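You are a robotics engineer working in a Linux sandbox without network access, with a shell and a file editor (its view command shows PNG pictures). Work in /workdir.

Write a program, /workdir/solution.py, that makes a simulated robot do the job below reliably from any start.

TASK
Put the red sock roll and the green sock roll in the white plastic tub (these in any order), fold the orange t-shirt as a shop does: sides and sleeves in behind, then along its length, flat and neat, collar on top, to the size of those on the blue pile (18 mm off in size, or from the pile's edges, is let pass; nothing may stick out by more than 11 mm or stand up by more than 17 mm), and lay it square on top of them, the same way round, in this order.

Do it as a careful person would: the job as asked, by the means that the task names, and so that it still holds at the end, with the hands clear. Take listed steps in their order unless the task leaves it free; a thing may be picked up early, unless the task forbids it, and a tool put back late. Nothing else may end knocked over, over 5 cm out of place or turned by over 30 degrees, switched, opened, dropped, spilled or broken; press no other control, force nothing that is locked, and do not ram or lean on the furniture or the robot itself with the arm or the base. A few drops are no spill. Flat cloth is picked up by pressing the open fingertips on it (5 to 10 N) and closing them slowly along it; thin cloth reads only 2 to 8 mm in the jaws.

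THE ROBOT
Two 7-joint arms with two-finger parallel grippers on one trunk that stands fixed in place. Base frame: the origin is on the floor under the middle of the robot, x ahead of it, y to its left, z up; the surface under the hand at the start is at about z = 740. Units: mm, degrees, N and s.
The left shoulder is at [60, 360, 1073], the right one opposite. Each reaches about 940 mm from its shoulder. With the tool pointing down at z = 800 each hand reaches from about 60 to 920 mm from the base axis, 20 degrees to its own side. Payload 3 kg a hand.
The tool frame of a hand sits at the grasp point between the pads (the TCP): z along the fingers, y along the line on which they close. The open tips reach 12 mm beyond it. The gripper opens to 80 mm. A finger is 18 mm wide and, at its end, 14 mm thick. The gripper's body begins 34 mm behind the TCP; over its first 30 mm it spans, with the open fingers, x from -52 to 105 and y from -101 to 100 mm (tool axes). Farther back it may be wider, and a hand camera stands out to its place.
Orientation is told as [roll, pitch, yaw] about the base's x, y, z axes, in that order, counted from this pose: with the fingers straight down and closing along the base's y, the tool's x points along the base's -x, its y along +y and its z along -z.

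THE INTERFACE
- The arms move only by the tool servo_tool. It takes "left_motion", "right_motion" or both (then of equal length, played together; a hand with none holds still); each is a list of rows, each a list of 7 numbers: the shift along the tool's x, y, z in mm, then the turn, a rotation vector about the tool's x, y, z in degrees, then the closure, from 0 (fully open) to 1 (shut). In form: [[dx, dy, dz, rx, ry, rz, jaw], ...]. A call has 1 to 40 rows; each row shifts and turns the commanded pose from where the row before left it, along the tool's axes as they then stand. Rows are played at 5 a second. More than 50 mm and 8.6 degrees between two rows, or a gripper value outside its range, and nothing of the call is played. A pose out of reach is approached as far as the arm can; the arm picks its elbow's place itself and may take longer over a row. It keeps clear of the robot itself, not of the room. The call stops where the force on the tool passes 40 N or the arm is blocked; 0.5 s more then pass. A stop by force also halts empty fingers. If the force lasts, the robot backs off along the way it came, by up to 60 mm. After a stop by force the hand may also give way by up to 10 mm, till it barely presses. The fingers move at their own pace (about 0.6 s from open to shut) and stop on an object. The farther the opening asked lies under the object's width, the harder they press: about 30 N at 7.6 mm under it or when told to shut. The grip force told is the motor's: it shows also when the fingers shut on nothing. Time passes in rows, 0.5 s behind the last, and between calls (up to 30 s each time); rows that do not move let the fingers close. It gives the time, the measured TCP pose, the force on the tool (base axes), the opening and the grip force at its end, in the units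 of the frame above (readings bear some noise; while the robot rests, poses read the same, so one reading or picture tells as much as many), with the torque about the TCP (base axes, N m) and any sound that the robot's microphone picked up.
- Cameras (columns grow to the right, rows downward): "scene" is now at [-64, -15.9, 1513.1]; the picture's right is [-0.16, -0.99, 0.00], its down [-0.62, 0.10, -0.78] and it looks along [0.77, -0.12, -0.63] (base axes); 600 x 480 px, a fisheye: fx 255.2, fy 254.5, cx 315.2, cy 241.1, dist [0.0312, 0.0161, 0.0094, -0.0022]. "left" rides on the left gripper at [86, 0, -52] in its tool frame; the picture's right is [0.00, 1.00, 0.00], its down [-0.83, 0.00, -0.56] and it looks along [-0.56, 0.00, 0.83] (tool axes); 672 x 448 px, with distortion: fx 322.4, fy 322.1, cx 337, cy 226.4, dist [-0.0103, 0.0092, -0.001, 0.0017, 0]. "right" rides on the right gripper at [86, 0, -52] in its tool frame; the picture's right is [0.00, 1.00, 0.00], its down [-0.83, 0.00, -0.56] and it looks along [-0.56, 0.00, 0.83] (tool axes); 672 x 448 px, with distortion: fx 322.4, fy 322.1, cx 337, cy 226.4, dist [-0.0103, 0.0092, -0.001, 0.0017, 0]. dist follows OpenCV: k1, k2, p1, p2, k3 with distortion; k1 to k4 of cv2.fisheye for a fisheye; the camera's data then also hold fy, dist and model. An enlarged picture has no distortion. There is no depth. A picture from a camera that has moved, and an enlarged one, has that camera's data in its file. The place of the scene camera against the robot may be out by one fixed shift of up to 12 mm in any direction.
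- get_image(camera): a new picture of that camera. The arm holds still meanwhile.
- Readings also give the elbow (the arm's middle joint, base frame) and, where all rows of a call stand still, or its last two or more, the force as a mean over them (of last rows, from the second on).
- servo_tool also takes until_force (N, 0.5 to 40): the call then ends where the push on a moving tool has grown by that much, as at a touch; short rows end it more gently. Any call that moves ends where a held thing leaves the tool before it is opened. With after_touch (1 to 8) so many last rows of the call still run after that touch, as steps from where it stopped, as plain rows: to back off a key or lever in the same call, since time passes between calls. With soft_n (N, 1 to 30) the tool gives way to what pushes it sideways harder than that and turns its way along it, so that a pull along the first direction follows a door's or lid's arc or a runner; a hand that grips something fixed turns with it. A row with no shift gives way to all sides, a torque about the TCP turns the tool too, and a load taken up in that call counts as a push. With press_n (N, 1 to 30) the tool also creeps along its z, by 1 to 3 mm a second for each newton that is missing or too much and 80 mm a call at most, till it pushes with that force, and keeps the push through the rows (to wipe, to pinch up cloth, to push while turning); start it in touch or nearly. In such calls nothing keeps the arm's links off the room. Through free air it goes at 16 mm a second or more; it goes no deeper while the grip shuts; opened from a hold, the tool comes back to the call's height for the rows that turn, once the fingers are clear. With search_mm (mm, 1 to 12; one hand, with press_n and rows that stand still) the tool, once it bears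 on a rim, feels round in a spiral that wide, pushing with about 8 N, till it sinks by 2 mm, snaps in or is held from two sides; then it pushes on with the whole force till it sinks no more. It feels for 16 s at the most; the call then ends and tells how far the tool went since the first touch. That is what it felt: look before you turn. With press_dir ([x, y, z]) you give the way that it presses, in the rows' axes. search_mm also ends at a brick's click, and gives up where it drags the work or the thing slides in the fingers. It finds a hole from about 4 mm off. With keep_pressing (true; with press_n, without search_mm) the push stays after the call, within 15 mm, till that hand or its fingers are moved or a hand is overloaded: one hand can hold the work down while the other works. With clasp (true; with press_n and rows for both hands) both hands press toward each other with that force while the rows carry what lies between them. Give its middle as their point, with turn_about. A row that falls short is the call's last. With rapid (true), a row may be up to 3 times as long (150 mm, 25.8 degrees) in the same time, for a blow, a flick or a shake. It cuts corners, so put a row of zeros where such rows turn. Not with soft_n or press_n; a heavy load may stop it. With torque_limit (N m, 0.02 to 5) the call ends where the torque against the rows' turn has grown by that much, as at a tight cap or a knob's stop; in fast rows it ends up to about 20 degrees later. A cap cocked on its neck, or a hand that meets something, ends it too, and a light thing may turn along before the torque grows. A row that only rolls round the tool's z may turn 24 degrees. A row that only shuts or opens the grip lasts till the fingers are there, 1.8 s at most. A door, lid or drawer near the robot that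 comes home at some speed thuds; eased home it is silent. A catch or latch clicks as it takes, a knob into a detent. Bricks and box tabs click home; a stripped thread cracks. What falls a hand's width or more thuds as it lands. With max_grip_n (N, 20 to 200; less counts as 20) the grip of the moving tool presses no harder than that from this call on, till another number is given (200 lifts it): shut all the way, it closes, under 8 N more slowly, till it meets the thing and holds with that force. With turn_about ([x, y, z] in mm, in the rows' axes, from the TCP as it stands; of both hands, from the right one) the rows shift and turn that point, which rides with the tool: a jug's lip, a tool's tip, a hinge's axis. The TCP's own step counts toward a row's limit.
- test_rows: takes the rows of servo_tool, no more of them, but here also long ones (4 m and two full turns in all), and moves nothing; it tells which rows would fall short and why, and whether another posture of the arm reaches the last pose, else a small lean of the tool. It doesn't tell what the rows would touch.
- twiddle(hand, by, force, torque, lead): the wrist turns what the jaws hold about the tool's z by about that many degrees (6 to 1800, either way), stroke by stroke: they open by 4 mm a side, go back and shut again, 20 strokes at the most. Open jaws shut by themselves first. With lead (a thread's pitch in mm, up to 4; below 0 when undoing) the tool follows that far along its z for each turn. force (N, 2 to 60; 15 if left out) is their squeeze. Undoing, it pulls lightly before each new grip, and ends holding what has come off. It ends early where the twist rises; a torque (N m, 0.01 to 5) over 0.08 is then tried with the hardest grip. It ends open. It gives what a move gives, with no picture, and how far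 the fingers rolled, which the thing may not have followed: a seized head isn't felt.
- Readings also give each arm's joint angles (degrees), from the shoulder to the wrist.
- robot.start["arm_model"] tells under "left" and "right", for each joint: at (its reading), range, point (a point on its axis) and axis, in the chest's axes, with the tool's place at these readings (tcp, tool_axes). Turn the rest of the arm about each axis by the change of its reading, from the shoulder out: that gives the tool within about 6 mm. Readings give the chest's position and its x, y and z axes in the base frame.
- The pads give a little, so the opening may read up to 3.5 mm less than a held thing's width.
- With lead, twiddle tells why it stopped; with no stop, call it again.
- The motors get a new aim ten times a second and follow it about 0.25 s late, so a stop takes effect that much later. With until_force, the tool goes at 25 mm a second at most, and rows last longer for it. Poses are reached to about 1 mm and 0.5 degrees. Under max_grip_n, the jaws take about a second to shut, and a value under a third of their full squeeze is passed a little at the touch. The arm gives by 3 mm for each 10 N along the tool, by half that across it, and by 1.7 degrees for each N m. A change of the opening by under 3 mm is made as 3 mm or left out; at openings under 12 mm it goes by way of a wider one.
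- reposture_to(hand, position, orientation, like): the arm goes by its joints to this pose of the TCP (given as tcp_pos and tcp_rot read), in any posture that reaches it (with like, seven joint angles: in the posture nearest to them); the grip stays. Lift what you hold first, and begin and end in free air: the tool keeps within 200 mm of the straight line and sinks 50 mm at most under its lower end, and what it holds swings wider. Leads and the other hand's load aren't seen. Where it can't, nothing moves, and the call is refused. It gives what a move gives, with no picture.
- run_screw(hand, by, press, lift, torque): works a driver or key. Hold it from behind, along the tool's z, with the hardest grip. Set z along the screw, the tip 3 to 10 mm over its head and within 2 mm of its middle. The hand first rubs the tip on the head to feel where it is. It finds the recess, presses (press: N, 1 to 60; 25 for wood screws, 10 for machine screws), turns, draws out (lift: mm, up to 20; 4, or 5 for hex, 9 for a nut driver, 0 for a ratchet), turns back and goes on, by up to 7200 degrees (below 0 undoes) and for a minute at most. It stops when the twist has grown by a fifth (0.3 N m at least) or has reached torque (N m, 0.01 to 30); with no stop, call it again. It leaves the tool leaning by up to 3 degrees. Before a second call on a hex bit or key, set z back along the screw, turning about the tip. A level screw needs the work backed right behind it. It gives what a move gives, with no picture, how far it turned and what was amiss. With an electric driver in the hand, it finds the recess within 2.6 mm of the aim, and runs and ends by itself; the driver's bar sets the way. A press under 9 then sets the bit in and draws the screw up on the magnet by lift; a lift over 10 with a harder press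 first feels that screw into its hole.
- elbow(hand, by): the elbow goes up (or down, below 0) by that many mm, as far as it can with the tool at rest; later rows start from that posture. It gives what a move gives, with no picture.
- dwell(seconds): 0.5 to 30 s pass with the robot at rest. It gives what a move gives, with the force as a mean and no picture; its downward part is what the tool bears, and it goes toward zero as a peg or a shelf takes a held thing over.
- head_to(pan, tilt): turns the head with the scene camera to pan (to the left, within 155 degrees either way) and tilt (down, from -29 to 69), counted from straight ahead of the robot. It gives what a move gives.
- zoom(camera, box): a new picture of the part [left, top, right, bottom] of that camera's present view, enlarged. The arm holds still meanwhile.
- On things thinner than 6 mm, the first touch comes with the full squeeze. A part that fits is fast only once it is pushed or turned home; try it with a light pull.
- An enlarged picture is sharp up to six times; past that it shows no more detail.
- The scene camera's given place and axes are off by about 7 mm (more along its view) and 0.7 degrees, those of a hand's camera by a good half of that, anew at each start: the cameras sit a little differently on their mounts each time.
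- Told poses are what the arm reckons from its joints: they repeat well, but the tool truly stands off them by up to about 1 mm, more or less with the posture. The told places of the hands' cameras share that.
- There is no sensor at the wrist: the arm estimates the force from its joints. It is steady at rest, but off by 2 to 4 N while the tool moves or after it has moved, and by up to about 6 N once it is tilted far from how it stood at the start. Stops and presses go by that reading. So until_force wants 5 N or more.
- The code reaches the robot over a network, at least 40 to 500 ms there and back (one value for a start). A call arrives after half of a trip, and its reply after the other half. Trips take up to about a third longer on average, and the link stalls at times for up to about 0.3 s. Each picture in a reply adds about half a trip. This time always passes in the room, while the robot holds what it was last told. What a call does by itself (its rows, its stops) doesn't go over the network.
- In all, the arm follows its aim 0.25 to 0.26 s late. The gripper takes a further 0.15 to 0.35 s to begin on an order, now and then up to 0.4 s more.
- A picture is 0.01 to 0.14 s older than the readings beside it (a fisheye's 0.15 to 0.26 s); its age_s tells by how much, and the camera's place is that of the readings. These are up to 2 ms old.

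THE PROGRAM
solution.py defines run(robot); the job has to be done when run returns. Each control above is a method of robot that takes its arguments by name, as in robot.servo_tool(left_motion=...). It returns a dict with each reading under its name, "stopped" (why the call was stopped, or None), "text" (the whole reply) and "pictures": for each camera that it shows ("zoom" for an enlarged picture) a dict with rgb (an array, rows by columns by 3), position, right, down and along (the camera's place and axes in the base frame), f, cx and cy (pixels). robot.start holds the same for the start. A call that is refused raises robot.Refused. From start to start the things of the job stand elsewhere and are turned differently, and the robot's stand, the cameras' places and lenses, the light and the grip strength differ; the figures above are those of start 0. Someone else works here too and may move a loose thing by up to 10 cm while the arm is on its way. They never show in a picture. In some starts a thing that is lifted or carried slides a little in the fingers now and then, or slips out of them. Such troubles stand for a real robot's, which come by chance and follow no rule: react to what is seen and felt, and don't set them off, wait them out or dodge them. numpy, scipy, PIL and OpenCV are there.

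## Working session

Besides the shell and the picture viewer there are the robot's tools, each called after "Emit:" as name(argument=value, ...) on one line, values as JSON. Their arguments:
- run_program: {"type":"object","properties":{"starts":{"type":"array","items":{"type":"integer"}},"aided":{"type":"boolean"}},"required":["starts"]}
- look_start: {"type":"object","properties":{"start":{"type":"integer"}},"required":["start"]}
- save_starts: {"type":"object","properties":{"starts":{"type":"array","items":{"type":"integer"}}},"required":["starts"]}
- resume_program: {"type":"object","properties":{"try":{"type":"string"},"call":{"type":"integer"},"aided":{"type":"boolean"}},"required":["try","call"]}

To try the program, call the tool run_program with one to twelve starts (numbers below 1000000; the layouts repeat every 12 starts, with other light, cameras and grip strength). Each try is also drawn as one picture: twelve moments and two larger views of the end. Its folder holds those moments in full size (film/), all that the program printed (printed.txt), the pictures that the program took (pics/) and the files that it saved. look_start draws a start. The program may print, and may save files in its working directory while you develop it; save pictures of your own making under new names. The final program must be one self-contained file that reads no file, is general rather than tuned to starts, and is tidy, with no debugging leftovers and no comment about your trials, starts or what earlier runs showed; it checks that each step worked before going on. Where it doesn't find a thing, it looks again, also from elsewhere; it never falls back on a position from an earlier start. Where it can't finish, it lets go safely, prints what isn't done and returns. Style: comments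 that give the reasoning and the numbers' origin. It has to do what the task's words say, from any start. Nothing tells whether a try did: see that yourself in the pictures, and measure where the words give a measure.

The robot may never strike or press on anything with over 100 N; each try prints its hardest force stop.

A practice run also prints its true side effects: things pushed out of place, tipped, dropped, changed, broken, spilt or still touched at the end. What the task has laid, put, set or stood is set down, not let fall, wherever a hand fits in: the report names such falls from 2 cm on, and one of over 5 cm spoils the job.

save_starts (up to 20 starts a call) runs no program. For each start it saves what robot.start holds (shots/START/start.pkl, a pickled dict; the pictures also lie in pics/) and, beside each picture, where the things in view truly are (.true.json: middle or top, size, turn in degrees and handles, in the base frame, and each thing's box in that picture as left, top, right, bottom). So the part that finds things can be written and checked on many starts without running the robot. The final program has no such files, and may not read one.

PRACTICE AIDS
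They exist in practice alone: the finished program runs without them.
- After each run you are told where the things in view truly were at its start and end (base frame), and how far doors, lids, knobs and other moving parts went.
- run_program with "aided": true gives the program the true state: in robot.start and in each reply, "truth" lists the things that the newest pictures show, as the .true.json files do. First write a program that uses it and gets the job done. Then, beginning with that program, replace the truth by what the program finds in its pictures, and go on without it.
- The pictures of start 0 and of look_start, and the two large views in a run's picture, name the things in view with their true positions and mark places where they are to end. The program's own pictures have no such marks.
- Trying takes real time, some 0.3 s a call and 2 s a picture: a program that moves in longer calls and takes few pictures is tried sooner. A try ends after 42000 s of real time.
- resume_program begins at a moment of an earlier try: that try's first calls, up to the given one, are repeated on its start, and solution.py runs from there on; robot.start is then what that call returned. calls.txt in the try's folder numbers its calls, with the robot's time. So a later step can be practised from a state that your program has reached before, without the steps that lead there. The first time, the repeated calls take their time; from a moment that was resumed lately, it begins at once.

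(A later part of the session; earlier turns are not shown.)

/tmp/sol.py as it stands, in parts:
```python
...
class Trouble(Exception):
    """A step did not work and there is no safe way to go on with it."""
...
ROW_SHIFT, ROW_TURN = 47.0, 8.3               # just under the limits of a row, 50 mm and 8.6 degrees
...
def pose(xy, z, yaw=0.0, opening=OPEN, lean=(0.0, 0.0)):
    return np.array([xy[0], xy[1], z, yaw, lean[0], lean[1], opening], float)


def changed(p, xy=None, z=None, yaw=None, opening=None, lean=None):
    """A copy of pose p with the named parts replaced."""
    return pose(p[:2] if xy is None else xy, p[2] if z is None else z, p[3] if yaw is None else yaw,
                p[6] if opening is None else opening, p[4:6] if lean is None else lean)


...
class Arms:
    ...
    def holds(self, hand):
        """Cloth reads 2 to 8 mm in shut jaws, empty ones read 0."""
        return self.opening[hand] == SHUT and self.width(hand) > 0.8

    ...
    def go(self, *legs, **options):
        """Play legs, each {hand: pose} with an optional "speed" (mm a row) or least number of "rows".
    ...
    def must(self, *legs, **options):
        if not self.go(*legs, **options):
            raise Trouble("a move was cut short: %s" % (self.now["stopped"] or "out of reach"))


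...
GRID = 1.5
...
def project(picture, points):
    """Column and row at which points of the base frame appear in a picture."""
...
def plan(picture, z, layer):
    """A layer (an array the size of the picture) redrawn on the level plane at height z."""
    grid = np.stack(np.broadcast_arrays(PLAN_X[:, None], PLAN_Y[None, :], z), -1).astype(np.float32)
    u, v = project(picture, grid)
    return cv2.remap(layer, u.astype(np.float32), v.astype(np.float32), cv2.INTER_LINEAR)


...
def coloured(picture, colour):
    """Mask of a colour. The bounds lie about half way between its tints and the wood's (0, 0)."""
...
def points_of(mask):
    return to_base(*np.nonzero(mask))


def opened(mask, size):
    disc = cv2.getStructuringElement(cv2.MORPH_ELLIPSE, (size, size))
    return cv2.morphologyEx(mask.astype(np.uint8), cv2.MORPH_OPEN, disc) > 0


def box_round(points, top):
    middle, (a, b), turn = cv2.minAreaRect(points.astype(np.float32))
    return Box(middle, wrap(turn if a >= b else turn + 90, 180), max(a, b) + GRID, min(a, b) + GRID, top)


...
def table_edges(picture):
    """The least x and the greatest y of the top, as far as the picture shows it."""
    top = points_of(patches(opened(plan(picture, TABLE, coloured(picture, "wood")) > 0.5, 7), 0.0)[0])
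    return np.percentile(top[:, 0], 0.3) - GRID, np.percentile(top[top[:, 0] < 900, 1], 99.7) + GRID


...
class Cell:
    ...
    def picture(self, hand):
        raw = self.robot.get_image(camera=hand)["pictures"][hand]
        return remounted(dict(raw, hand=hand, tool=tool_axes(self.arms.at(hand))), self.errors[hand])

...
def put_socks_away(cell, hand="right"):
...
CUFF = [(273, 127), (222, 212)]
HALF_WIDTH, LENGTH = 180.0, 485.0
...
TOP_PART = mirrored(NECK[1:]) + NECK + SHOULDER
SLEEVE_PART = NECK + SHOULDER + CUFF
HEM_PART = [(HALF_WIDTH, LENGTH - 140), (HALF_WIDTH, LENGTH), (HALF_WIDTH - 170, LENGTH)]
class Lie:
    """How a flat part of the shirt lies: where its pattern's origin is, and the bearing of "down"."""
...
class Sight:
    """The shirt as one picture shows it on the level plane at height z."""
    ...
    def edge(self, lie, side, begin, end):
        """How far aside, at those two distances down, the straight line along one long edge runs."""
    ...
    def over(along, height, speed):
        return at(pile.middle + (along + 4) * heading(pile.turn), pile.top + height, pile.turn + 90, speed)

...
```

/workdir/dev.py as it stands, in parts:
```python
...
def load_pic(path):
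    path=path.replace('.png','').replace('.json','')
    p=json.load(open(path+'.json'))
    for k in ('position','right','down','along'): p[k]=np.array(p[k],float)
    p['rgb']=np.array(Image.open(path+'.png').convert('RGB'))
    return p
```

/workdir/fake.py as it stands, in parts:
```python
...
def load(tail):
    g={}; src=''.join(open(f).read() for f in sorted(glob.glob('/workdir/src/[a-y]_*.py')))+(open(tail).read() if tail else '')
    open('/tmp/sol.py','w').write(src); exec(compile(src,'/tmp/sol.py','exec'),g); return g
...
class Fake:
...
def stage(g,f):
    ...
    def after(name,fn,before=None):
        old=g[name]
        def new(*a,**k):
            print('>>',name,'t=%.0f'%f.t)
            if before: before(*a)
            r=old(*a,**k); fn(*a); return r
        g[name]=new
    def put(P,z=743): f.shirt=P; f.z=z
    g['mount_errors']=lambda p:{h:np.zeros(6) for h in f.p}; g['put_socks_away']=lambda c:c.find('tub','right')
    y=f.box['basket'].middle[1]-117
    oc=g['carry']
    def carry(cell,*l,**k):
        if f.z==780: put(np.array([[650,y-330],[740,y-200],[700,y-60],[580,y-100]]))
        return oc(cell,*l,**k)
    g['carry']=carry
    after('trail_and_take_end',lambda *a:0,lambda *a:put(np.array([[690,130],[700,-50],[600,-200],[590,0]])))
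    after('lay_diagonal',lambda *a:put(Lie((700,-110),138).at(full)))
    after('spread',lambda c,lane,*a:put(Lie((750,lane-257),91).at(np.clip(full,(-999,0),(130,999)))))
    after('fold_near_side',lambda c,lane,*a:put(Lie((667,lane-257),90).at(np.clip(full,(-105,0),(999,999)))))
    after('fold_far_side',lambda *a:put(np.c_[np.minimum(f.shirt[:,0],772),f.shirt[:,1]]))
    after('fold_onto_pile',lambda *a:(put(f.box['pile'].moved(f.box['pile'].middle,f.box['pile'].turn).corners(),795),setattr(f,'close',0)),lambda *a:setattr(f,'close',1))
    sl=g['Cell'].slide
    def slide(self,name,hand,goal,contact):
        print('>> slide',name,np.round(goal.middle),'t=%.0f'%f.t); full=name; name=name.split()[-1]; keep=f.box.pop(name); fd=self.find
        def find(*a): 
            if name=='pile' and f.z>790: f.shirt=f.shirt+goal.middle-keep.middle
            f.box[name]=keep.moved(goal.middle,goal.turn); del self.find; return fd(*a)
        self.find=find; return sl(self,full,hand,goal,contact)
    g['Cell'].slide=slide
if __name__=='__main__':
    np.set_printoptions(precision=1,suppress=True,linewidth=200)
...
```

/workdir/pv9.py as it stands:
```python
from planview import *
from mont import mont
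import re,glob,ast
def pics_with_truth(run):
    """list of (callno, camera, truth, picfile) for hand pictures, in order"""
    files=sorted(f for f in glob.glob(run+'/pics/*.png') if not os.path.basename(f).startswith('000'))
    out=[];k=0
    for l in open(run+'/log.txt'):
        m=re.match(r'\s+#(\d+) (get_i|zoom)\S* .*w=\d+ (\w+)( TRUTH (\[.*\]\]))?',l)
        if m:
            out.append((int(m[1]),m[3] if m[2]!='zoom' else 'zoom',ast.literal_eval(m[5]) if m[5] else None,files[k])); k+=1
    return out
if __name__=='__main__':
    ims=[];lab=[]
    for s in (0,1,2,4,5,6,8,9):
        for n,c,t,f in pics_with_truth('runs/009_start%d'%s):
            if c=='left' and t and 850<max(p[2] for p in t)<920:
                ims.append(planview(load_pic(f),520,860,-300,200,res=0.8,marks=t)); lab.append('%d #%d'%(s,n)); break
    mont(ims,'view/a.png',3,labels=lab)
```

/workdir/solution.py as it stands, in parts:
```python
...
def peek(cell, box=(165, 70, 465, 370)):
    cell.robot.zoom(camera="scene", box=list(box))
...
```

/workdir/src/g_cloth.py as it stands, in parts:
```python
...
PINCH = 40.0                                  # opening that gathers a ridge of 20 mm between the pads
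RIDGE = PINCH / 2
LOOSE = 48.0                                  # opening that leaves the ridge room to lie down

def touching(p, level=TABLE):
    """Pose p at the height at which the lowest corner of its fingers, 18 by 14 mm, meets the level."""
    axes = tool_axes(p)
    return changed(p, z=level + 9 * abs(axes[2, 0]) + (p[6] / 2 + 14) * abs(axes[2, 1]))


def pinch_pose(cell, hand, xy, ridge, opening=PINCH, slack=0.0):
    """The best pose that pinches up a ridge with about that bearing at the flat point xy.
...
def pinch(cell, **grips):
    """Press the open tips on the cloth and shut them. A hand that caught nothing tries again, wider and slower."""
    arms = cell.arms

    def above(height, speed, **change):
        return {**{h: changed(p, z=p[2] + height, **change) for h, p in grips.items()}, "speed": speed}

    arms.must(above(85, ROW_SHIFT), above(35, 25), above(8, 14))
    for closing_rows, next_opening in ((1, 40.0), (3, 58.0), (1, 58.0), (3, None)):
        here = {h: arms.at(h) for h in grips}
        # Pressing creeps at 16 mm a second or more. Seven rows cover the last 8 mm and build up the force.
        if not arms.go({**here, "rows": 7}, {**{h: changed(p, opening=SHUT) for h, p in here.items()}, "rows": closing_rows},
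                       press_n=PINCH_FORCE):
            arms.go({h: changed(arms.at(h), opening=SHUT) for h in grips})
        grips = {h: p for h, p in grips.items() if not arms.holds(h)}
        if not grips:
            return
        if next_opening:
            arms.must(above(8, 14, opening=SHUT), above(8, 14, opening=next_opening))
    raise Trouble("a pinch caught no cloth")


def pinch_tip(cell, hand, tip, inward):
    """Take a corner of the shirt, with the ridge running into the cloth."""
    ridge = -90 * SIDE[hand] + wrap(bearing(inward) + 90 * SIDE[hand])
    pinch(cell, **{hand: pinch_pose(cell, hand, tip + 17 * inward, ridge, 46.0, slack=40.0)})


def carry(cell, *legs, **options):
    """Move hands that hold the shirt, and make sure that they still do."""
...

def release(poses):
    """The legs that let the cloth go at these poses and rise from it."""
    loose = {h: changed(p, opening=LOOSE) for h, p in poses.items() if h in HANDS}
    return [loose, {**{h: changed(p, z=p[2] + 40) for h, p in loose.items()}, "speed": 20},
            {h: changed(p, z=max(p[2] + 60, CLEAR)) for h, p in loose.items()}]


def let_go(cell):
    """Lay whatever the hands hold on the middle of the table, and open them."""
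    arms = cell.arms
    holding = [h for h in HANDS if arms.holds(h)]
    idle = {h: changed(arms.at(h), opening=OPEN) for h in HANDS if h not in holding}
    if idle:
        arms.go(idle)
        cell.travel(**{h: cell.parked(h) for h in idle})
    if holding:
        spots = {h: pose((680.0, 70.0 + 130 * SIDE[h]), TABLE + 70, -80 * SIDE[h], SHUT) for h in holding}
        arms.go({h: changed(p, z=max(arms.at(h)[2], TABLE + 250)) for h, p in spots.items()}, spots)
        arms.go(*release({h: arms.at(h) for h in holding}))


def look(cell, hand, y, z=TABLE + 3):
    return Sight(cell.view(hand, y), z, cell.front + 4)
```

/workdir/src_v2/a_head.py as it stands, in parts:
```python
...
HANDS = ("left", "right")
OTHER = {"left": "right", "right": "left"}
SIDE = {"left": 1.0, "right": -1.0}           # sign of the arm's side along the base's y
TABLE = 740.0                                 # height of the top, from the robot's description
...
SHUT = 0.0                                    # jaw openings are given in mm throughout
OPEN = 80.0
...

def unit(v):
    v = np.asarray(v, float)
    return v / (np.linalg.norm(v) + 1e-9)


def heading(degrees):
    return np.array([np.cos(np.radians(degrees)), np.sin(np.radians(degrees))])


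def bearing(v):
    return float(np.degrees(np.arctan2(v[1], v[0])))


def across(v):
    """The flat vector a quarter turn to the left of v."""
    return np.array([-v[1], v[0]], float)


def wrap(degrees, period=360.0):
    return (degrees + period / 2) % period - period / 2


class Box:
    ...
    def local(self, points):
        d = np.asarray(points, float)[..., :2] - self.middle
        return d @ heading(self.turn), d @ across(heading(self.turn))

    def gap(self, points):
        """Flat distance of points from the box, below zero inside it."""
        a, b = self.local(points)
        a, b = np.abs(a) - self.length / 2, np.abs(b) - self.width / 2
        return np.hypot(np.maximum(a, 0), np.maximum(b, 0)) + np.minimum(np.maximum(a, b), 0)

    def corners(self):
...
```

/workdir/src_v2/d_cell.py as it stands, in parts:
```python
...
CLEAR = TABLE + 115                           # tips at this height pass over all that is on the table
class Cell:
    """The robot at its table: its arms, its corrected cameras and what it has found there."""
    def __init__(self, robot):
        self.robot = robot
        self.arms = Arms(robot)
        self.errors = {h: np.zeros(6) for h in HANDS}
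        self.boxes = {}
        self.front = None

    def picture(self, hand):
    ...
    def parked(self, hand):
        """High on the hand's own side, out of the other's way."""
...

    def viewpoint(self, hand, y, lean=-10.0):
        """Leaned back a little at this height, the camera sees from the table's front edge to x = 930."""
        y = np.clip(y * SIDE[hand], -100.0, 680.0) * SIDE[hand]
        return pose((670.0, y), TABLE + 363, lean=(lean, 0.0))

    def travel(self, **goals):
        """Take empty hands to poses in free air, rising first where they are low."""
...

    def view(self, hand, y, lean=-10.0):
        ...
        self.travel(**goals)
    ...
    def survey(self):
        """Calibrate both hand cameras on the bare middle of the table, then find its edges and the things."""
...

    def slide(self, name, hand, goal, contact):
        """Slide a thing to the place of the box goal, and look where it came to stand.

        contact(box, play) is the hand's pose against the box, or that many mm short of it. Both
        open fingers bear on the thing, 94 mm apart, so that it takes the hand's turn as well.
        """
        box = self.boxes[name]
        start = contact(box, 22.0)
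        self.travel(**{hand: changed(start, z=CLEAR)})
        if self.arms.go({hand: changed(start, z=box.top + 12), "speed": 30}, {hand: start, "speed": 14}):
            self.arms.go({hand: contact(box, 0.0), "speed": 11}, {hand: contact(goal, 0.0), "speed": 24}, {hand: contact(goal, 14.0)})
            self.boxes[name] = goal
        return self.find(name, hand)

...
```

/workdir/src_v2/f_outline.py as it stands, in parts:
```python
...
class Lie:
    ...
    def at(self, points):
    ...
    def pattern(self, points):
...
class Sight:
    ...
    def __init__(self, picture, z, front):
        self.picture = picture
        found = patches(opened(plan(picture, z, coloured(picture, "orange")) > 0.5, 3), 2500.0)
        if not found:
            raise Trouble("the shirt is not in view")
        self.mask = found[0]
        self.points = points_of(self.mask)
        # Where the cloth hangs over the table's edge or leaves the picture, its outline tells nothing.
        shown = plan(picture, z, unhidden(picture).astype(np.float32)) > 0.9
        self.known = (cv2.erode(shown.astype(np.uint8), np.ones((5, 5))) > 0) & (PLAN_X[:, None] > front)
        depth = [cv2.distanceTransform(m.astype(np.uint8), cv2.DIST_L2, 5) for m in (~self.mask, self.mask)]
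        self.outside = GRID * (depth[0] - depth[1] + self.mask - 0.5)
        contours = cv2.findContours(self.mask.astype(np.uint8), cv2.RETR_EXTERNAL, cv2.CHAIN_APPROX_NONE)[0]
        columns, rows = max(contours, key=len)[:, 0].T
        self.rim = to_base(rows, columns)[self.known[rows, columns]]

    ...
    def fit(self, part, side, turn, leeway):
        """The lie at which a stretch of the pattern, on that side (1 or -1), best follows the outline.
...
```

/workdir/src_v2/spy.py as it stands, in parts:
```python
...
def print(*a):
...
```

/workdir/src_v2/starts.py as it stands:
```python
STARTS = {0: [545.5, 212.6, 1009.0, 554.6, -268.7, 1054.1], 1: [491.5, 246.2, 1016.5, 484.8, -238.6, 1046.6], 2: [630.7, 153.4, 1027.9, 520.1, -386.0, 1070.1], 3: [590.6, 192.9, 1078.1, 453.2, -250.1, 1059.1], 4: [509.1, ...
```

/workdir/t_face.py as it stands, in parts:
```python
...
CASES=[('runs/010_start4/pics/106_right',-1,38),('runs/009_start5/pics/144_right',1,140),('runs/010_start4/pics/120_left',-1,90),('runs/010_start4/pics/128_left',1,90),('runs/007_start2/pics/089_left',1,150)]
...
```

View /workdir/view/a.png

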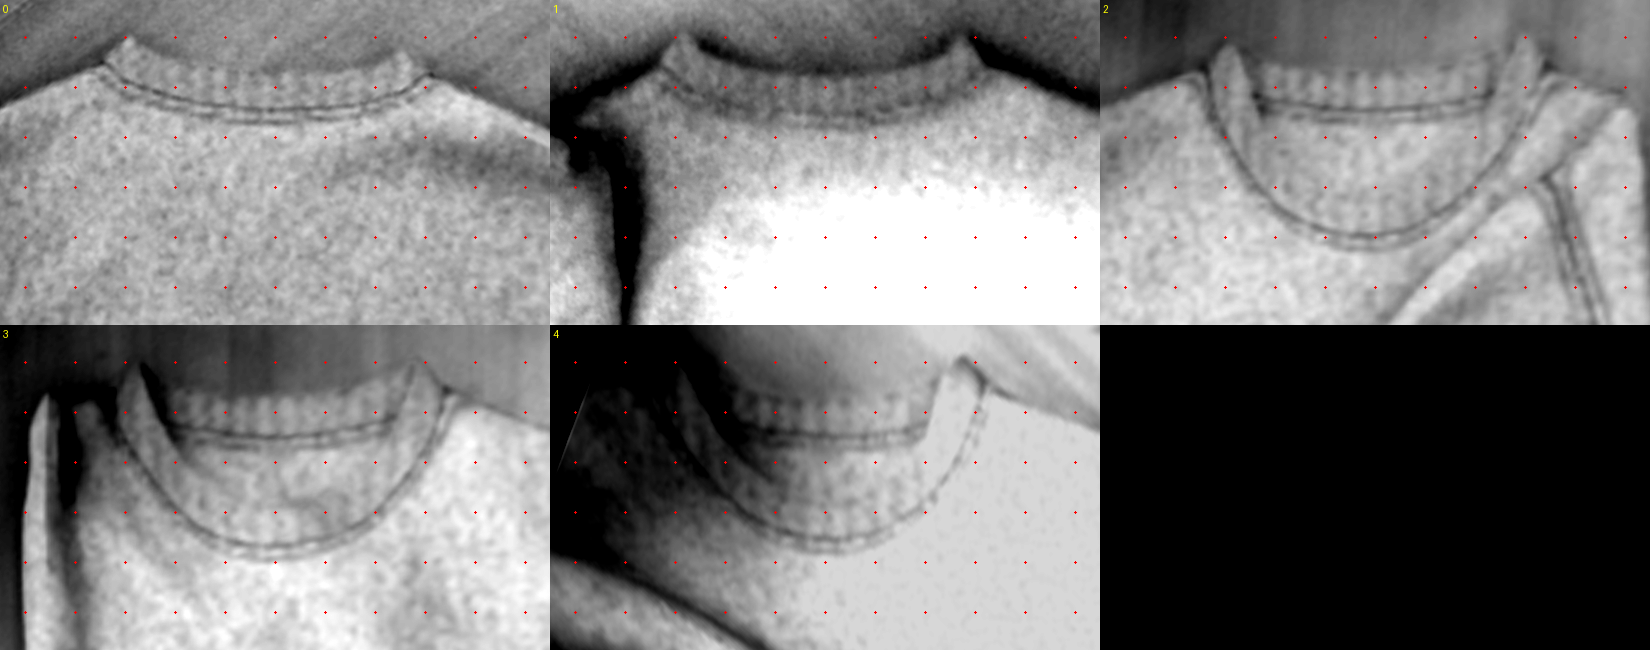

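```bash
cd /workdir; python3 - <<'E'
s=open('src/f_outline.py').read()
s=s.replace("        self.picture = picture\n","        self.picture, self.z = picture, z\n")
s+='''
    def ends(self, lie, aside):
        """How far down the cloth begins and ends on the line that far aside."""
        across_line, down = lie.pattern(self.points).T
        down = down[np.abs(across_line - aside) < 4]
        if len(down) < 100:
            raise Trouble("the shirt is not where its outline said")
        return np.percentile(down, [0.2, 99.8]) + (-GRID / 2, GRID / 2)

    def ring(self, lie):
        """How much darker than the cloth beside it the seam is that only the front's collar has.

        That seam follows an ellipse 67 mm wide and 70 mm deep. It is sought within 8 mm of there.
        """
        light = np.log(cv2.GaussianBlur(self.picture["rgb"][..., 1].astype(np.float32), (0, 0), 0.5) + 3)
        angles = np.radians(np.arange(-58.0, 59.0, 1.5))
        shifts = np.mgrid[-8:9:1.0, -3:14:1.0].reshape(2, -1).T[:, None]

        def along(grown):
            flat = lie.at(shifts + np.c_[(67 + grown) * np.sin(angles), (70 + grown) * np.cos(angles)])
            columns, rows = project(self.picture, np.dstack([flat, np.full(flat.shape[:2], self.z)]))
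            return map_coordinates(light, [rows, columns], order=1, mode="nearest")

        return np.clip((along(-4.0) + along(9.0)) / 2 - along(0.0), -0.1, 0.1).mean(1).max()
'''
open('src/f_outline.py','w').write(s)
E
cat > t_face2.py <<'E'
from t_face import *
for f,side,turn in CASES:
    p=load_pic(f); s=g['Sight'](p,743,534); lie=s.fit(g['TOP_PART'],side,turn,30)
    off=[s.ring(g['Lie'](lie.at((a,d)),lie.turn)) for a,d in ((0,60),(20,90),(-20,120))]
    print(f,'%.3f'%s.ring(lie),np.round(off,3))
E
python3 t_face2.py
```

```text
runs/010_start4/pics/106_right 0.014 [0.011 0.013 0.013]
runs/009_start5/pics/144_right 0.013 [0.012 0.015 0.016]
runs/010_start4/pics/120_left 0.071 [0.011 0.023 0.012]
runs/010_start4/pics/128_left 0.090 [0.013 0.021 0.009]
runs/007_start2/pics/089_left 0.082 [ 0.041  0.025 -0.003]
```

```bash
cd /workdir; cp -r src src_v3; python3 - <<'E'
s=open('src/d_cell.py').read()
s=s.replace('''        self.boxes = {}
        self.front = None
''','''        self.boxes = {}                       # where the things are now
        self.home = {}                        # where those were that have been pushed aside
        self.front = None                     # x of the table's front edge
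        self.lane = None                      # y of the middle of the shirt when it lies open
''')
s=s.replace("y = np.clip(y * SIDE[hand], -100.0, 680.0) * SIDE[hand]","y = np.clip(y * SIDE[hand], -100.0, 540.0) * SIDE[hand]")
a=s.index('    def slide(')
s=s[:a]+'''    def slide(self, name, hand, goal, contact, within):
        """Slide a thing until it is seen to be within that many mm of the box goal, or three times.

        contact(box, way, play) is the hand's pose against the box that moves it that way, or that
        many mm short of it. Both open fingers bear on the thing, 94 mm apart, so that it takes the
        hand's turn as well.
        """
        for _ in range(3):
            box = self.boxes[name]
            way = goal.middle - box.middle
            if np.linalg.norm(way) < within:
                break
            self.home.setdefault(name.split()[-1], box)
            start = contact(box, way, 18.0)
            self.travel(**{hand: changed(start, z=CLEAR)})
            if self.arms.go({hand: changed(start, z=box.top + 12), "speed": 30}, {hand: start, "speed": 14}):
                self.arms.go({hand: contact(box, way, 0.0), "speed": 9}, {hand: contact(goal, way, 0.0), "speed": 22},
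                             {hand: contact(goal, way, 12.0)})
                self.boxes[name] = goal
            self.find(name, hand)
        return self.boxes[name]

    def move_basket(self, goal, within):
        """Push the empty basket away by its near wall, or draw it back by the inside of that wall."""
        def contact(box, way, play):
            # Half a finger is 9 mm. The tips reach 22 mm below the rim, so the body stays above it.
            # Leaned the way they go, they meet the wall first and do not wedge its rim down.
            beyond, lean = (-4 - play, 18.0) if way[0] > 0 else (20 + play, 0.0)
            along = heading(box.turn)
            return pose(box.middle + (beyond - box.length / 2) * along, box.top - 22, box.turn, OPEN, lean * along)

        return self.slide("basket", "left", goal, contact, within)

    def move_pile(self, goal, within, name="pile"):
        """Push the pile sideways by its lower shirt, which carries what lies on it."""
        def contact(box, way, play):
            # The folded shirts narrow toward the fold, so their sides slant by about 4 degrees.
            # The lean keeps all but the tips off the upper layers.
            side = np.sign(way[1])
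            inward = side * across(heading(box.turn - 4 * side))
            return pose(box.middle - (112 + play) * inward, TABLE + 11, box.turn + 90 - 4 * side, OPEN, (15 if side > 0 else 25) * inward)

        return self.slide(name, "right", goal, contact, within)
'''
open('src/d_cell.py','w').write(s)

s=open('src/g_cloth.py').read()
a=s.index('def release(')
s=s[:a]+'''def release(poses):
    """The legs that let the cloth go at these poses and rise from it."""
    loose = {h: changed(p, opening=LOOSE) for h, p in poses.items() if h in HANDS}
    return [loose, {**{h: changed(p, z=p[2] + 40) for h, p in loose.items()}, "speed": 20},
            {h: changed(p, z=max(p[2] + 60, CLEAR)) for h, p in loose.items()}]


def smooth_off(poses, outward):
    """The legs that let a fold go. The fingers barely open and leave it outward, laying its ridge over."""
    def moved(way, rise, speed):
        return {**{h: changed(p, xy=p[:2] + way * outward, z=p[2] + rise, opening=AJAR) for h, p in poses.items() if h in HANDS},
                "speed": speed}

    return [moved(0, 0, 10), moved(36, 0, 12), moved(48, 30, 17), moved(48, 105, ROW_SHIFT)]


def keep_one(cell):
    """Open and park the hands, but for one that has hold of the shirt. Returns that hand, or None."""
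    arms = cell.arms
    kept = next((h for h in HANDS if arms.holds(h)), None)
    idle = [h for h in HANDS if h != kept]
    arms.go({h: changed(arms.at(h), opening=OPEN) for h in idle})
    cell.travel(**{h: cell.parked(h) for h in idle})
    return kept


def look(cell, hand, y, z=TABLE + 3):
    return Sight(cell.view(hand, y), z, cell.front + 4)
'''
s=s.replace('LOOSE = 48.0                                  # opening that leaves the ridge room to lie down','LOOSE = 48.0                                  # opening that lets a bunch of cloth go\nAJAR = 16.0                                   # and one that just frees a ridge')
s=s.replace("for closing_rows, next_opening in ((1, 40.0), (3, 58.0), (1, 58.0), (3, None)):","for closing_rows, next_opening in ((1, 46.0), (3, 58.0), (3, None)):")
open('src/g_cloth.py','w').write(s)
E
cat > src/h_open.py <<'E'


# ---------------------------------------------------------------- opening the shirt out
# The lowest point of a hanging cloth is a corner, and a cloth that is trailed onto the table lies
# with that corner bare at its end. From a cuff it is the opposite corner of the hem. Held by
# those two, the other sleeve hangs free, and its shoulder is on the same side as the hem corner.
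# Held by that shoulder and that corner, the whole shirt hangs open.

DIAGONAL = 520.0                              # cuff to hem corner is 577 mm, less the grips and some slack
FOLD = 117.0                                  # half the pile's width, and 10 mm that the fold's roll takes
SHOULDER_GRIP, HEM_GRIP = (FOLD, 47.0), (FOLD, LENGTH - 14)       # a whole finger inside the edge
SIDE_SPAN = HEM_GRIP[1] - SHOULDER_GRIP[1]
CUFF_HANG = CUFF[0][0] + FOLD - RIDGE         # how low the far cuff hangs from a fold's line
BODY_HANG = HALF_WIDTH + FOLD - RIDGE         # and how low the far side of the body
FITS = 3.0                                    # a flat part fits the pattern to 1 or 2 mm, any other to 4 or more
FRONT_RING = 0.04                             # the front's collar seam reads 0.07 to 0.09, plain cloth 0.015


def empty_basket(cell):
    """Lift the heap out and trail it onto the table between the pile and the basket."""
    arms = cell.arms
    for height in (53.0, 35.0, 20.0, 20.0, None):
        picture = cell.view("left", cell.boxes["basket"].middle[1], -6.0)
        basket = cell.find("basket", "left", picture)
        cloth = points_of(opened(plan(picture, TABLE + 40, coloured(picture, "orange")) > 0.5, 5))
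        cloth = cloth[basket.gap(cloth) < -12]
        if len(cloth) * GRID ** 2 < 400:
            return
        if height is None:
            raise Trouble("the shirt is still in the basket")
        middle = cloth[np.argmin(np.linalg.norm(cloth - cloth.mean(0), axis=1))]
        along, aside = basket.local(middle)
        middle = basket.middle + np.clip(along, -120, 120) * heading(basket.turn) + np.clip(aside, -65, 65) * across(heading(basket.turn))
        grip = pose(middle, TABLE + height, basket.turn, PINCH)
        begin = max(cell.boxes["pile"].corners()[:, 1].max() + 50, -300.0)
        last = pose((660.0, basket.corners()[:, 1].min() - 70), TABLE + 60, 0.0, SHUT)
        try:
            arms.must({"left": changed(grip, z=CLEAR), "right": cell.parked("right")}, {"left": grip, "speed": 25},
                      {"left": changed(grip, opening=SHUT)})
            if arms.holds("left"):
                # The heap hangs 250 mm low. It goes down more gently than 45 degrees, so its end trails.
                carry(cell, {"left": pose(middle, TABLE + 350, 0.0, SHUT)}, {"left": changed(last, xy=(660.0, begin), z=TABLE + 300)},
                      {"left": changed(last, xy=(660.0, begin + 15), z=TABLE + 265)}, {"left": last, "speed": 40}, *release({"left": last}))
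        except Trouble as trouble:
            print("emptying the basket:", trouble)
            let_go(cell)


def make_room(cell):
    """Push the basket out of the arms' way, and choose where along the table the shirt is to lie."""
    basket = cell.boxes["basket"]
    cell.move_basket(basket.moved((895 + basket.length / 2, max(basket.middle[1], 240.0)), 0.0), 25.0)
    # The hem goes as far left as the right hand can follow, unless the pile or the table's end decide.
    hem = max(360.0, cell.boxes["pile"].corners()[:, 1].max() + 20 + LENGTH)
    hem = min(hem, table_edges(cell.view("left", 250.0))[1] - 30)
    cell.lane = hem - (LENGTH - HEM_GRIP[1]) - SIDE_SPAN / 2


def trail(cell, hand, *legs):
    """Hang the shirt from the hand and trail it toward the hand's side, then go on with the legs."""
    def spot(x, y, height):
        return {hand: pose((x, 20.0 + y * SIDE[hand]), TABLE + height, -55.0 * SIDE[hand], SHUT)}

    # The shirt hangs 550 mm low from a corner. The hand stays high enough to keep it off the pile.
    here = cell.arms.at(hand)
    carry(cell, {hand: changed(here, z=max(here[2], TABLE + 150)), OTHER[hand]: cell.parked(OTHER[hand])},
          spot(700, -80, 610), {**spot(720, -110, 590), "rows": 2}, spot(670, 30, 470), spot(600, 230, 260), *legs)


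def let_go(cell):
    """Lay the shirt on the middle of the table if a hand has it, and open both hands."""
    hand = keep_one(cell)
    if hand:
        last = {hand: pose((660.0, 20.0 + 120 * SIDE[hand]), TABLE + 90, -55.0 * SIDE[hand], SHUT)}
        trail(cell, hand, last, *release(last))


def take_end(cell, hand):
    """Trail the shirt from the hand and take its end with the other."""
    other, side = OTHER[hand], SIDE[hand]
    trail(cell, hand)
    sight = look(cell, other, 20.0 - 130 * side, TABLE + 4)
    away = sight.points - cell.arms.at(hand)[:2]
    away = away[away[:, 1] * side < -60]
    if not len(away):
        raise Trouble("the end of the shirt is not in view")
    pinch_tip(cell, other, *sight.tip(unit(away[np.argmax(np.linalg.norm(away, axis=1))])))


def pair(x, y, span, height, lead=(0.0, 0.0), yaw=85.0):
    """Both shut hands side by side about y. The left one is ahead by lead, in x and in height."""
    return {"left": pose((x + lead[0], y + span / 2), TABLE + height + lead[1], -yaw, SHUT),
            "right": pose((x, y - span / 2), TABLE + height, yaw, SHUT)}


def draw_apart(cell, place, span):
    """Lift the shirt to place(span). False if it comes taut before the hands are that far apart."""
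    arms = cell.arms
    sure = min(np.linalg.norm(arms.at("left")[:3] - arms.at("right")[:3]) + 20, span - 10)
    carry(cell, {h: changed(arms.at(h), z=max(arms.at(h)[2], TABLE + 80)) for h in HANDS}, place(sure))
    return carry(cell, {**place(span), "speed": 5}, until_force=10)


def lay_diagonal(cell, y):
    """Trail the part below the taut diagonal onto the table, away from its edge, and let the right hand go."""
    # That part hangs 340 mm low. Its end is drawn over the table's front edge, which smooths it.
    end = {"left": pose((860.0, y + 230), TABLE + 75, -85.0, SHUT), "right": pose((830.0, y - 220), TABLE + 60, 85.0, SHUT)}
    carry(cell, pair(cell.front - 40, y, DIAGONAL, 400), pair(cell.front - 40, y, DIAGONAL, 270), pair(660, y, DIAGONAL, 170),
          pair(825, y + 10, DIAGONAL - 20, 95), end, *release({"right": end["right"]}))


def find_shirt(cell):
    """A sight of the whole shirt, wherever it lies on the table."""
    for hand, y in (("right", -120.0), ("left", 150.0), ("right", -400.0), ("left", 400.0)):
        try:
            sight = look(cell, hand, y, TABLE + 6)
        except Trouble:
            continue
        middle = sight.points[:, 1].mean()
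        return sight if abs(middle - y) < 120 else look(cell, "left" if middle > 0 else "right", middle, TABLE + 6)
    raise Lost("the shirt is not on the table")


def take_by_side(cell, tries):
    """End with the right hand on a shoulder and the left on the hem corner below it."""
    arms = cell.arms
    y = max(60.0, cell.boxes["pile"].corners()[:, 1].max() + 255)
    for attempt in range(tries):
        try:
            if not any(arms.holds(h) for h in HANDS):
                pinch_tip(cell, "right", *find_shirt(cell).tip(heading(-90 + 35 * (attempt % 3))))
            hand = "right" if arms.holds("right") else "left"
            take_end(cell, hand)
            if not draw_apart(cell, lambda span: pair(720, 40, span, 420), DIAGONAL):
                # The first grip was not on a corner, but the second is.
                carry(cell, {hand: changed(arms.at(hand), opening=OPEN)}, {hand: cell.parked(hand)})
                continue
            lay_diagonal(cell, y)
            sight = look(cell, "right", y - 90)
            lie, mirror = sight.fit(SLEEVE_PART, -1, 38.0, 45.0), sight.fit(SLEEVE_PART, 1, -38.0, 45.0)
            note("sleeve", lie, mirror)
            if lie.misfit < min(mirror.misfit, FITS + 0.5):
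                pinch(cell, right=pinch_pose(cell, "right", lie.at((-FOLD, SHOULDER_GRIP[1])), lie.turn, slack=30.0))
                return
            if mirror.misfit < FITS + 0.5:    # the left hand had the cuff: begin again from the free sleeve
                arms.must(*release({"left": arms.at("left")}), {"left": cell.parked("left")})
                tip = mirror.at(CUFF[0])
                pinch_tip(cell, "right", tip, unit(mirror.at((200.0, 140.0)) - tip))
        except Trouble as trouble:
            print("opening the shirt:", trouble)
            keep_one(cell)
    raise Trouble("the shirt could not be opened out")


def spread(cell, lead):
    """Draw the shirt over the table's front edge, away from the robot, which smooths its near side.

    The left hand is ahead by lead along the cloth if it holds the hem's corner, not the fold's line.
    """
    def at(x, height, slope):
        return pair(cell.front + x, cell.lane, SIDE_SPAN, height, lead * heading(slope))

    draw_apart(cell, lambda span: pair(620, cell.lane, span, CUFF_HANG + 40, (0.0, lead)), SIDE_SPAN)
    end = at(300, 35, 35)
    carry(cell, at(-60, CUFF_HANG + 20, 90), at(-60, 200, 90), at(70, 120, 55), {**at(260, 70, 40), "speed": 40},
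          {**end, "speed": 25}, *release(end))


def pinch_line(cell, right, left):
    ridge = bearing(left - right)
    pinch(cell, right=pinch_pose(cell, "right", right, ridge), left=pinch_pose(cell, "left", left, ridge - 180))


def open_out(cell, tries):
    """Lay the shirt face up, collar to the right, and take it by the ends of the near fold's line."""
    take_by_side(cell, tries)
    spread(cell, 60.0)
    for _ in range(3):
        sight = look(cell, "left", cell.lane - 20)
        top, hem = sight.fit(TOP_PART, -1, 90.0, 30.0), sight.fit(HEM_PART, -1, 90.0, 30.0)
        grips = top.at((-FOLD, SHOULDER_GRIP[1])), hem.at((-FOLD, HEM_GRIP[1]))
        span = np.linalg.norm(grips[1] - grips[0])
        note("spread", top, hem, span, sight.ring(top))
        if max(top.misfit, hem.misfit) > FITS + 1.5 or not SIDE_SPAN - 80 < span < SIDE_SPAN + 25:
            break
        pinch_line(cell, *grips)
        if sight.ring(top) > FRONT_RING and max(top.misfit, hem.misfit) < FITS and span > SIDE_SPAN - 25:
            return
        spread(cell, 0.0)                     # this turns the shirt over and smooths its other side
    raise Trouble("the shirt does not lie open")
E
cat > src/i_fold.py <<'E'


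# ---------------------------------------------------------------- folding
# The shirt lies face up along the table with its collar to the right. Each fold is made the way
# it is done in the air: two hands pinch the ends of the fold's line and lift it, so that the
# part beyond hangs down, and that part is trailed under as the line is laid down again.

WIDTH = 211.0                                 # the pile's shirts look 205 to 215 mm wide
ROLL = 10.0                                   # a fold ends this far inside the line that was pinched
DRAG = 25.0                                   # a laid sheet is drawn on this far, which takes its slack out
LOW = 9.0                                     # height of the tips when they let a fold go


def laying(hang, low):
    """Way and height of a hand that lays a sheet down which hung that low and just touched.

    With way + height = hang the sheet would buckle, and on a circle it would drag all the time.
    The power 1.4 runs between the two.
    """
    heights = [h for h in hang * np.array([1.0, 0.7, 0.4, 0.15]) if h > low + 5]
    return [((hang ** 1.4 - h ** 1.4) ** (1 / 1.4), h) for h in heights] + [(hang + DRAG, low)]


def fold_near_side(cell):
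    """Lift the whole shirt by the near fold's line and trail it toward the robot."""
    def at(x, height, speed=ROW_SHIFT):
        return {**pair(cell.front + x, cell.lane, SIDE_SPAN, height, yaw=90.0), "speed": speed}

    # First the front is drawn over the table's edge, which turns back a corner that lies folded on it.
    carry(cell, at(20, 220), at(-60, CUFF_HANG + 15), at(-60, 150), at(70, 80), at(270, 70, 40), at(370, CUFF_HANG + 12))
    touch = 30 + RIDGE + BODY_HANG + DRAG
    path = [at(touch - way, height, 32) for way, height in laying(BODY_HANG, LOW)]
    carry(cell, at(378, CUFF_HANG, 15), *path, *smooth_off(path[-1], heading(180)))


def far_grips(cell):
    """The ends of the far fold's line, measured from the near fold."""
    sight = look(cell, "left", cell.lane - 20)
    top = sight.fit(TOP_PART, 1, 90.0, 25.0)
    span = (60.0, LENGTH - 20)
    near, far = sight.edge(top, -1, *span), sight.edge(top, 1, 260.0, span[1])
    note("near fold", top, near, far, sight.ring(top))
    if top.misfit > FITS + 0.5 or abs(near[0] + WIDTH / 2) > 22:
        raise Trouble("the near side is not folded as it should be")
    fold = top.at(np.c_[near, span])
    lie = Lie(fold[0], bearing(fold[1] - fold[0]))
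    begin, end = sight.ends(lie, WIDTH + ROLL)
    return lie.at([(WIDTH + ROLL, begin + 17), (WIDTH + ROLL, end - 14)])


def fold_far_side(cell):
    """Raise the far fold's line like a lid over the near fold, and tuck the far side under it."""
    right, left = far_grips(cell)
    pinch_line(cell, right, left)
    held, inward = {h: cell.arms.at(h) for h in HANDS}, across(unit(left - right))

    def at(way, height, speed):
        return {**{h: changed(p, xy=p[:2] + way * inward, z=TABLE + height) for h, p in held.items()}, "speed": speed}

    # The sleeve hangs 136 mm low and the body's side 43 mm. Each needs as much way to lie down again.
    end = at(RIDGE - DRAG, LOW + 2, 16)
    carry(cell, at(35, 60, 35), at(100, 135, 40), at(160, 162, 35), at(148, 142, 25), at(62, 62, 28), at(22, 24, 20), end,
          *smooth_off(end, -inward))


def middle_grips(cell):
    """The far and the near grip for the fold across the strip."""
    sight = look(cell, "left", cell.lane - 20, TABLE + 7)
    box = box_round(sight.points, TABLE)
    lie = Lie(box.middle, 90 + wrap(box.turn - 90, 180))
    near, far = (sight.edge(lie, side, -190.0, 220.0) for side in (-1, 1))
    # The collar's tips are to end a little beyond the hem.
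    middle = (box.length / 2 + sight.ends(lie, 0.0)[1]) / 2 - box.length / 2 + 4
    note("strip", box.middle, box.turn, box.length, box.width, near, far, far - near, middle)
    if np.abs(far - near - WIDTH).max() > 32 or abs(box.length - LENGTH) > 30:
        raise Trouble("the sides are not folded as they should be")
    return lie.at([(far.mean() - 14, middle), (near.mean() + 20, middle)]), box


def fold_onto_pile(cell, far, near):
    """Lift the strip by its middle, turn it and trail both halves onto the pile, the collar's on top."""
    pile = cell.boxes["pile"]
    turn, span = bearing(far - near), np.linalg.norm(far - near)
    # The wrists pass each other only if the near hand leans back.
    cell.travel(right=pose(near - (20, 150), CLEAR + 60, turn, PINCH, 20 * heading(turn)),
                left=pose(far + (0, 110), CLEAR + 60, turn - 180, PINCH))
    pinch(cell, left=touching(pose(far, TABLE + 3, turn - 180, PINCH)), right=touching(pose(near, TABLE + 3, turn, PINCH, 20 * heading(turn))))

    def at(middle, z, angle, speed):
        half = span / 2 * heading(angle)
        return {"left": pose(middle + half, z, angle - 180, SHUT), "right": pose(middle - half, z, angle, SHUT, 20 * heading(angle)),
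                "speed": speed}

    hang, here, along = LENGTH / 2 - RIDGE, (far + near) / 2, heading(pile.turn)
    last = pile.middle + (4 - 120 + RIDGE) * along
    touch, high = last + (hang + DRAG - 10) * along, pile.top + hang + 30
    carry(cell, *(at(here + (touch - here) * k, high, turn + (pile.turn + 90 - turn) * k, 40) for k in np.linspace(0, 1, 5)))
    path = [at(touch - min(way, hang + DRAG - 10) * along, pile.top + height, pile.turn + 90, 26) for way, height in laying(hang, LOW + 5)]
    carry(cell, {**path[0], "speed": 12}, *path[1:], *smooth_off(path[-1], -along))


def fold_and_stack(cell, tries):
    open_out(cell, tries)
    fold_near_side(cell)
    fold_far_side(cell)
    grips, strip = middle_grips(cell)
    # The left hand reaches the pile only if that is pushed up to the shirt.
    pile = cell.find("pile", "right")
    goal = pile.moved((668.0, strip.corners()[:, 1].min() - 125), 0.0)
    if goal.middle[1] > pile.middle[1] + 20:
        cell.move_pile(goal, 22.0)
    fold_onto_pile(cell, *grips)


def put_back(cell):
    """Return what was pushed aside."""
    if "basket" in cell.home:
        cell.move_basket(cell.home["basket"], 28.0)
    if "pile" in cell.home:
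        cell.boxes["full pile"] = cell.boxes["pile"]
        cell.move_pile(cell.home["pile"], 28.0, "full pile")
E
python3 - <<'E'
s=open('/workdir/src/a_head.py').read()
s=s.replace('''def unit(v):''','''class Lost(Exception):
    """The shirt is out of reach for good."""


def unit(v):''')
open('/workdir/src/a_head.py','w').write(s)
E
cat src/starts.py | cut -c1-400
cat > src/x8.py <<'E'


def note(what, *a):
    print(what, *[("[%s %.1f m%.1f]" % (x.origin, x.turn, x.misfit)) if isinstance(x, Lie) else np.round(x, 3) for x in a])

def which(robot):
    return int(np.argmin([np.linalg.norm(np.array(s) - np.r_[robot.start["left_tcp_pos"], robot.start["right_tcp_pos"]][:len(s)]) for s in STARTS]))

_smooth = smooth_off
def inspect(cell):
    pile = cell.boxes["pile"]
    sight = look(cell, "right", pile.middle[1], pile.top + 14)
    b = box_round(sight.points, 0); print("packet", b.middle, b.turn, b.length, b.width, "pile", pile.middle, pile.turn)
    cell.travel(right=pose(pile.middle + (-10, -70), TABLE + 363, 0, OPEN, (-10, 0))); cell.picture("right")
    cell.travel(right=pose(pile.middle + (-20, -170), TABLE + 170, 90, OPEN, (0, 25))); cell.picture("right")
    cell.travel(right=pose(pile.middle + (-190, 0), TABLE + 150, 0, OPEN, (30, 0))); cell.picture("right")

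def run(robot):
    global smooth_off, DRAG
    cell = Cell(robot); arms = cell.arms
    n = which(robot); style = "ssr"[n % 3]; DRAG = (25.0, 12.0, 38.0, 25.0)[n // 3]
    print("variant", n, style, DRAG)
    def styled(poses, outward):
        if style == "s": return _smooth(poses, outward)
        ajar = {h: changed(p, opening=AJAR) for h, p in poses.items() if h in HANDS}
        return [ajar, {**{h: changed(p, z=p[2] + 40) for h, p in ajar.items()}, "speed": 14}, {h: changed(p, z=p[2] + 105) for h, p in ajar.items()}]
    smooth_off = styled
    _look = look
    def look2(cell, hand, y, z=TABLE + 3):
        s = _look(cell, hand, y, z)
        if not any(arms.holds(h) for h in HANDS) and abs(y - cell.lane + 20) < 1: peek(cell, (235, 235, 385, 335))
        return s
    globals()["look"] = look2
    try:
        cell.survey()
        put_socks_away(cell)
        empty_basket(cell)
        make_room(cell); print("basket", cell.boxes["basket"].middle, cell.boxes["basket"].turn, "lane", cell.lane)
        fold_and_stack(cell, 3)
        inspect(cell)
    except (Trouble, Lost) as t:
        print("TROUBLE", t); peek(cell)
        if any(arms.holds(h) for h in HANDS): return
    try:
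        put_back(cell); print("back", {k: (b.middle, b.turn) for k, b in cell.boxes.items()}, {k: (b.middle, b.turn) for k, b in cell.home.items()})
    except Trouble as t:
        print("TROUBLE", t)
E
python3 - <<'E'
s=open('/workdir/fake.py').read()
a=s.index("    after('trail_and_take_end'"); b=s.index("    sl=g['Cell'].slide")
s=s[:a]+'''    after('take_end',lambda *a:0,lambda *a:put(np.array([[690,130],[700,-50],[600,-200],[590,0]])))
    after('lay_diagonal',lambda c,y:put(Lie((612,y-142),38).at(full)))
    after('spread',lambda c,*a:put(Lie((745,c.lane-257),88).at(np.clip(full,(-999,0),(130,999)))))
    after('fold_near_side',lambda c,*a:put(Lie((667,c.lane-257),90).at(np.clip(full,(-105,0),(999,999)))))
    after('fold_far_side',lambda *a:put(np.c_[np.minimum(f.shirt[:,0],772),f.shirt[:,1]]))
    after('fold_onto_pile',lambda *a:(put(f.box['pile'].moved(f.box['pile'].middle,f.box['pile'].turn).corners(),795),setattr(f,'close',0)),lambda *a:setattr(f,'close',1))
    g['Sight'].ring=lambda *a:0.08; g['peek']=lambda *a:0
    sl=g['Cell'].slide
    def slide(self,name,hand,goal,contact,within):
        print('>> slide',name,np.round(goal.middle),'t=%.0f'%f.t); full=name; name=name.split()[-1]
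        if np.linalg.norm(goal.middle-self.boxes[full].middle)<within: return self.boxes[full]
        keep=f.box.pop(name); fd=self.find
        def find(*a): 
            if name=='pile' and f.z>790: f.shirt=f.shirt+goal.middle-keep.middle
            f.box[name]=keep.moved(goal.middle,goal.turn); del self.find; return fd(*a)
        self.find=find; return sl(self,full,hand,goal,contact,within)
    g['Cell'].slide=slide
'''+s[s.index("if __name__"):]
s=s.replace("(open(tail).read() if tail else '')","(open('/workdir/src/starts.py').read()+open(tail).read() if tail else '')")
open('/workdir/fake.py','w').write(s)
E
python3 fake.py src/x8.py 2 6
```

```text
STARTS = {0: [545.5, 212.6, 1009.0, 554.6, -268.7, 1054.1], 1: [491.5, 246.2, 1016.5, 484.8, -238.6, 1046.6], 2: [630.7, 153.4, 1027.9, 520.1, -386.0, 1070.1], 3: [590.6, 192.9, 1078.1, 453.2, -250.1, 1059.1], 4: [509.1, 160.0, 1071.2, 579.6, -391.1, 1039.8], 5: [488.6, 231.0, 1041.3, 514.2, -210.0, 1103.0], 6: [494.9, 312.0, 1102.9, 586.3, -130.0, 1047.1], 7: [632.7, 236.1, 1012.6, 591.1, -218.1,
===== 2Traceback (most recent call last):
  File "/workdir/fake.py", line 88, in <module>
    try: g['run'](f)
         ~~~~~~~~^^^
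  File "/tmp/sol.py", line 1262, in run
    n = which(robot); style = "ssr"[n % 3]; DRAG = (25.0, 12.0, 38.0, 25.0)[n // 3]
  File "/tmp/sol.py", line 1248, in which
    return int(np.argmin([np.linalg.norm(np.array(s) - np.r_[robot.start["left_tcp_pos"], robot.start["right_tcp_pos"]][:len(s)]) for s in STARTS]))
                                                                                                                         ~~~^^^
TypeError: object of type 'int' has no len()
```

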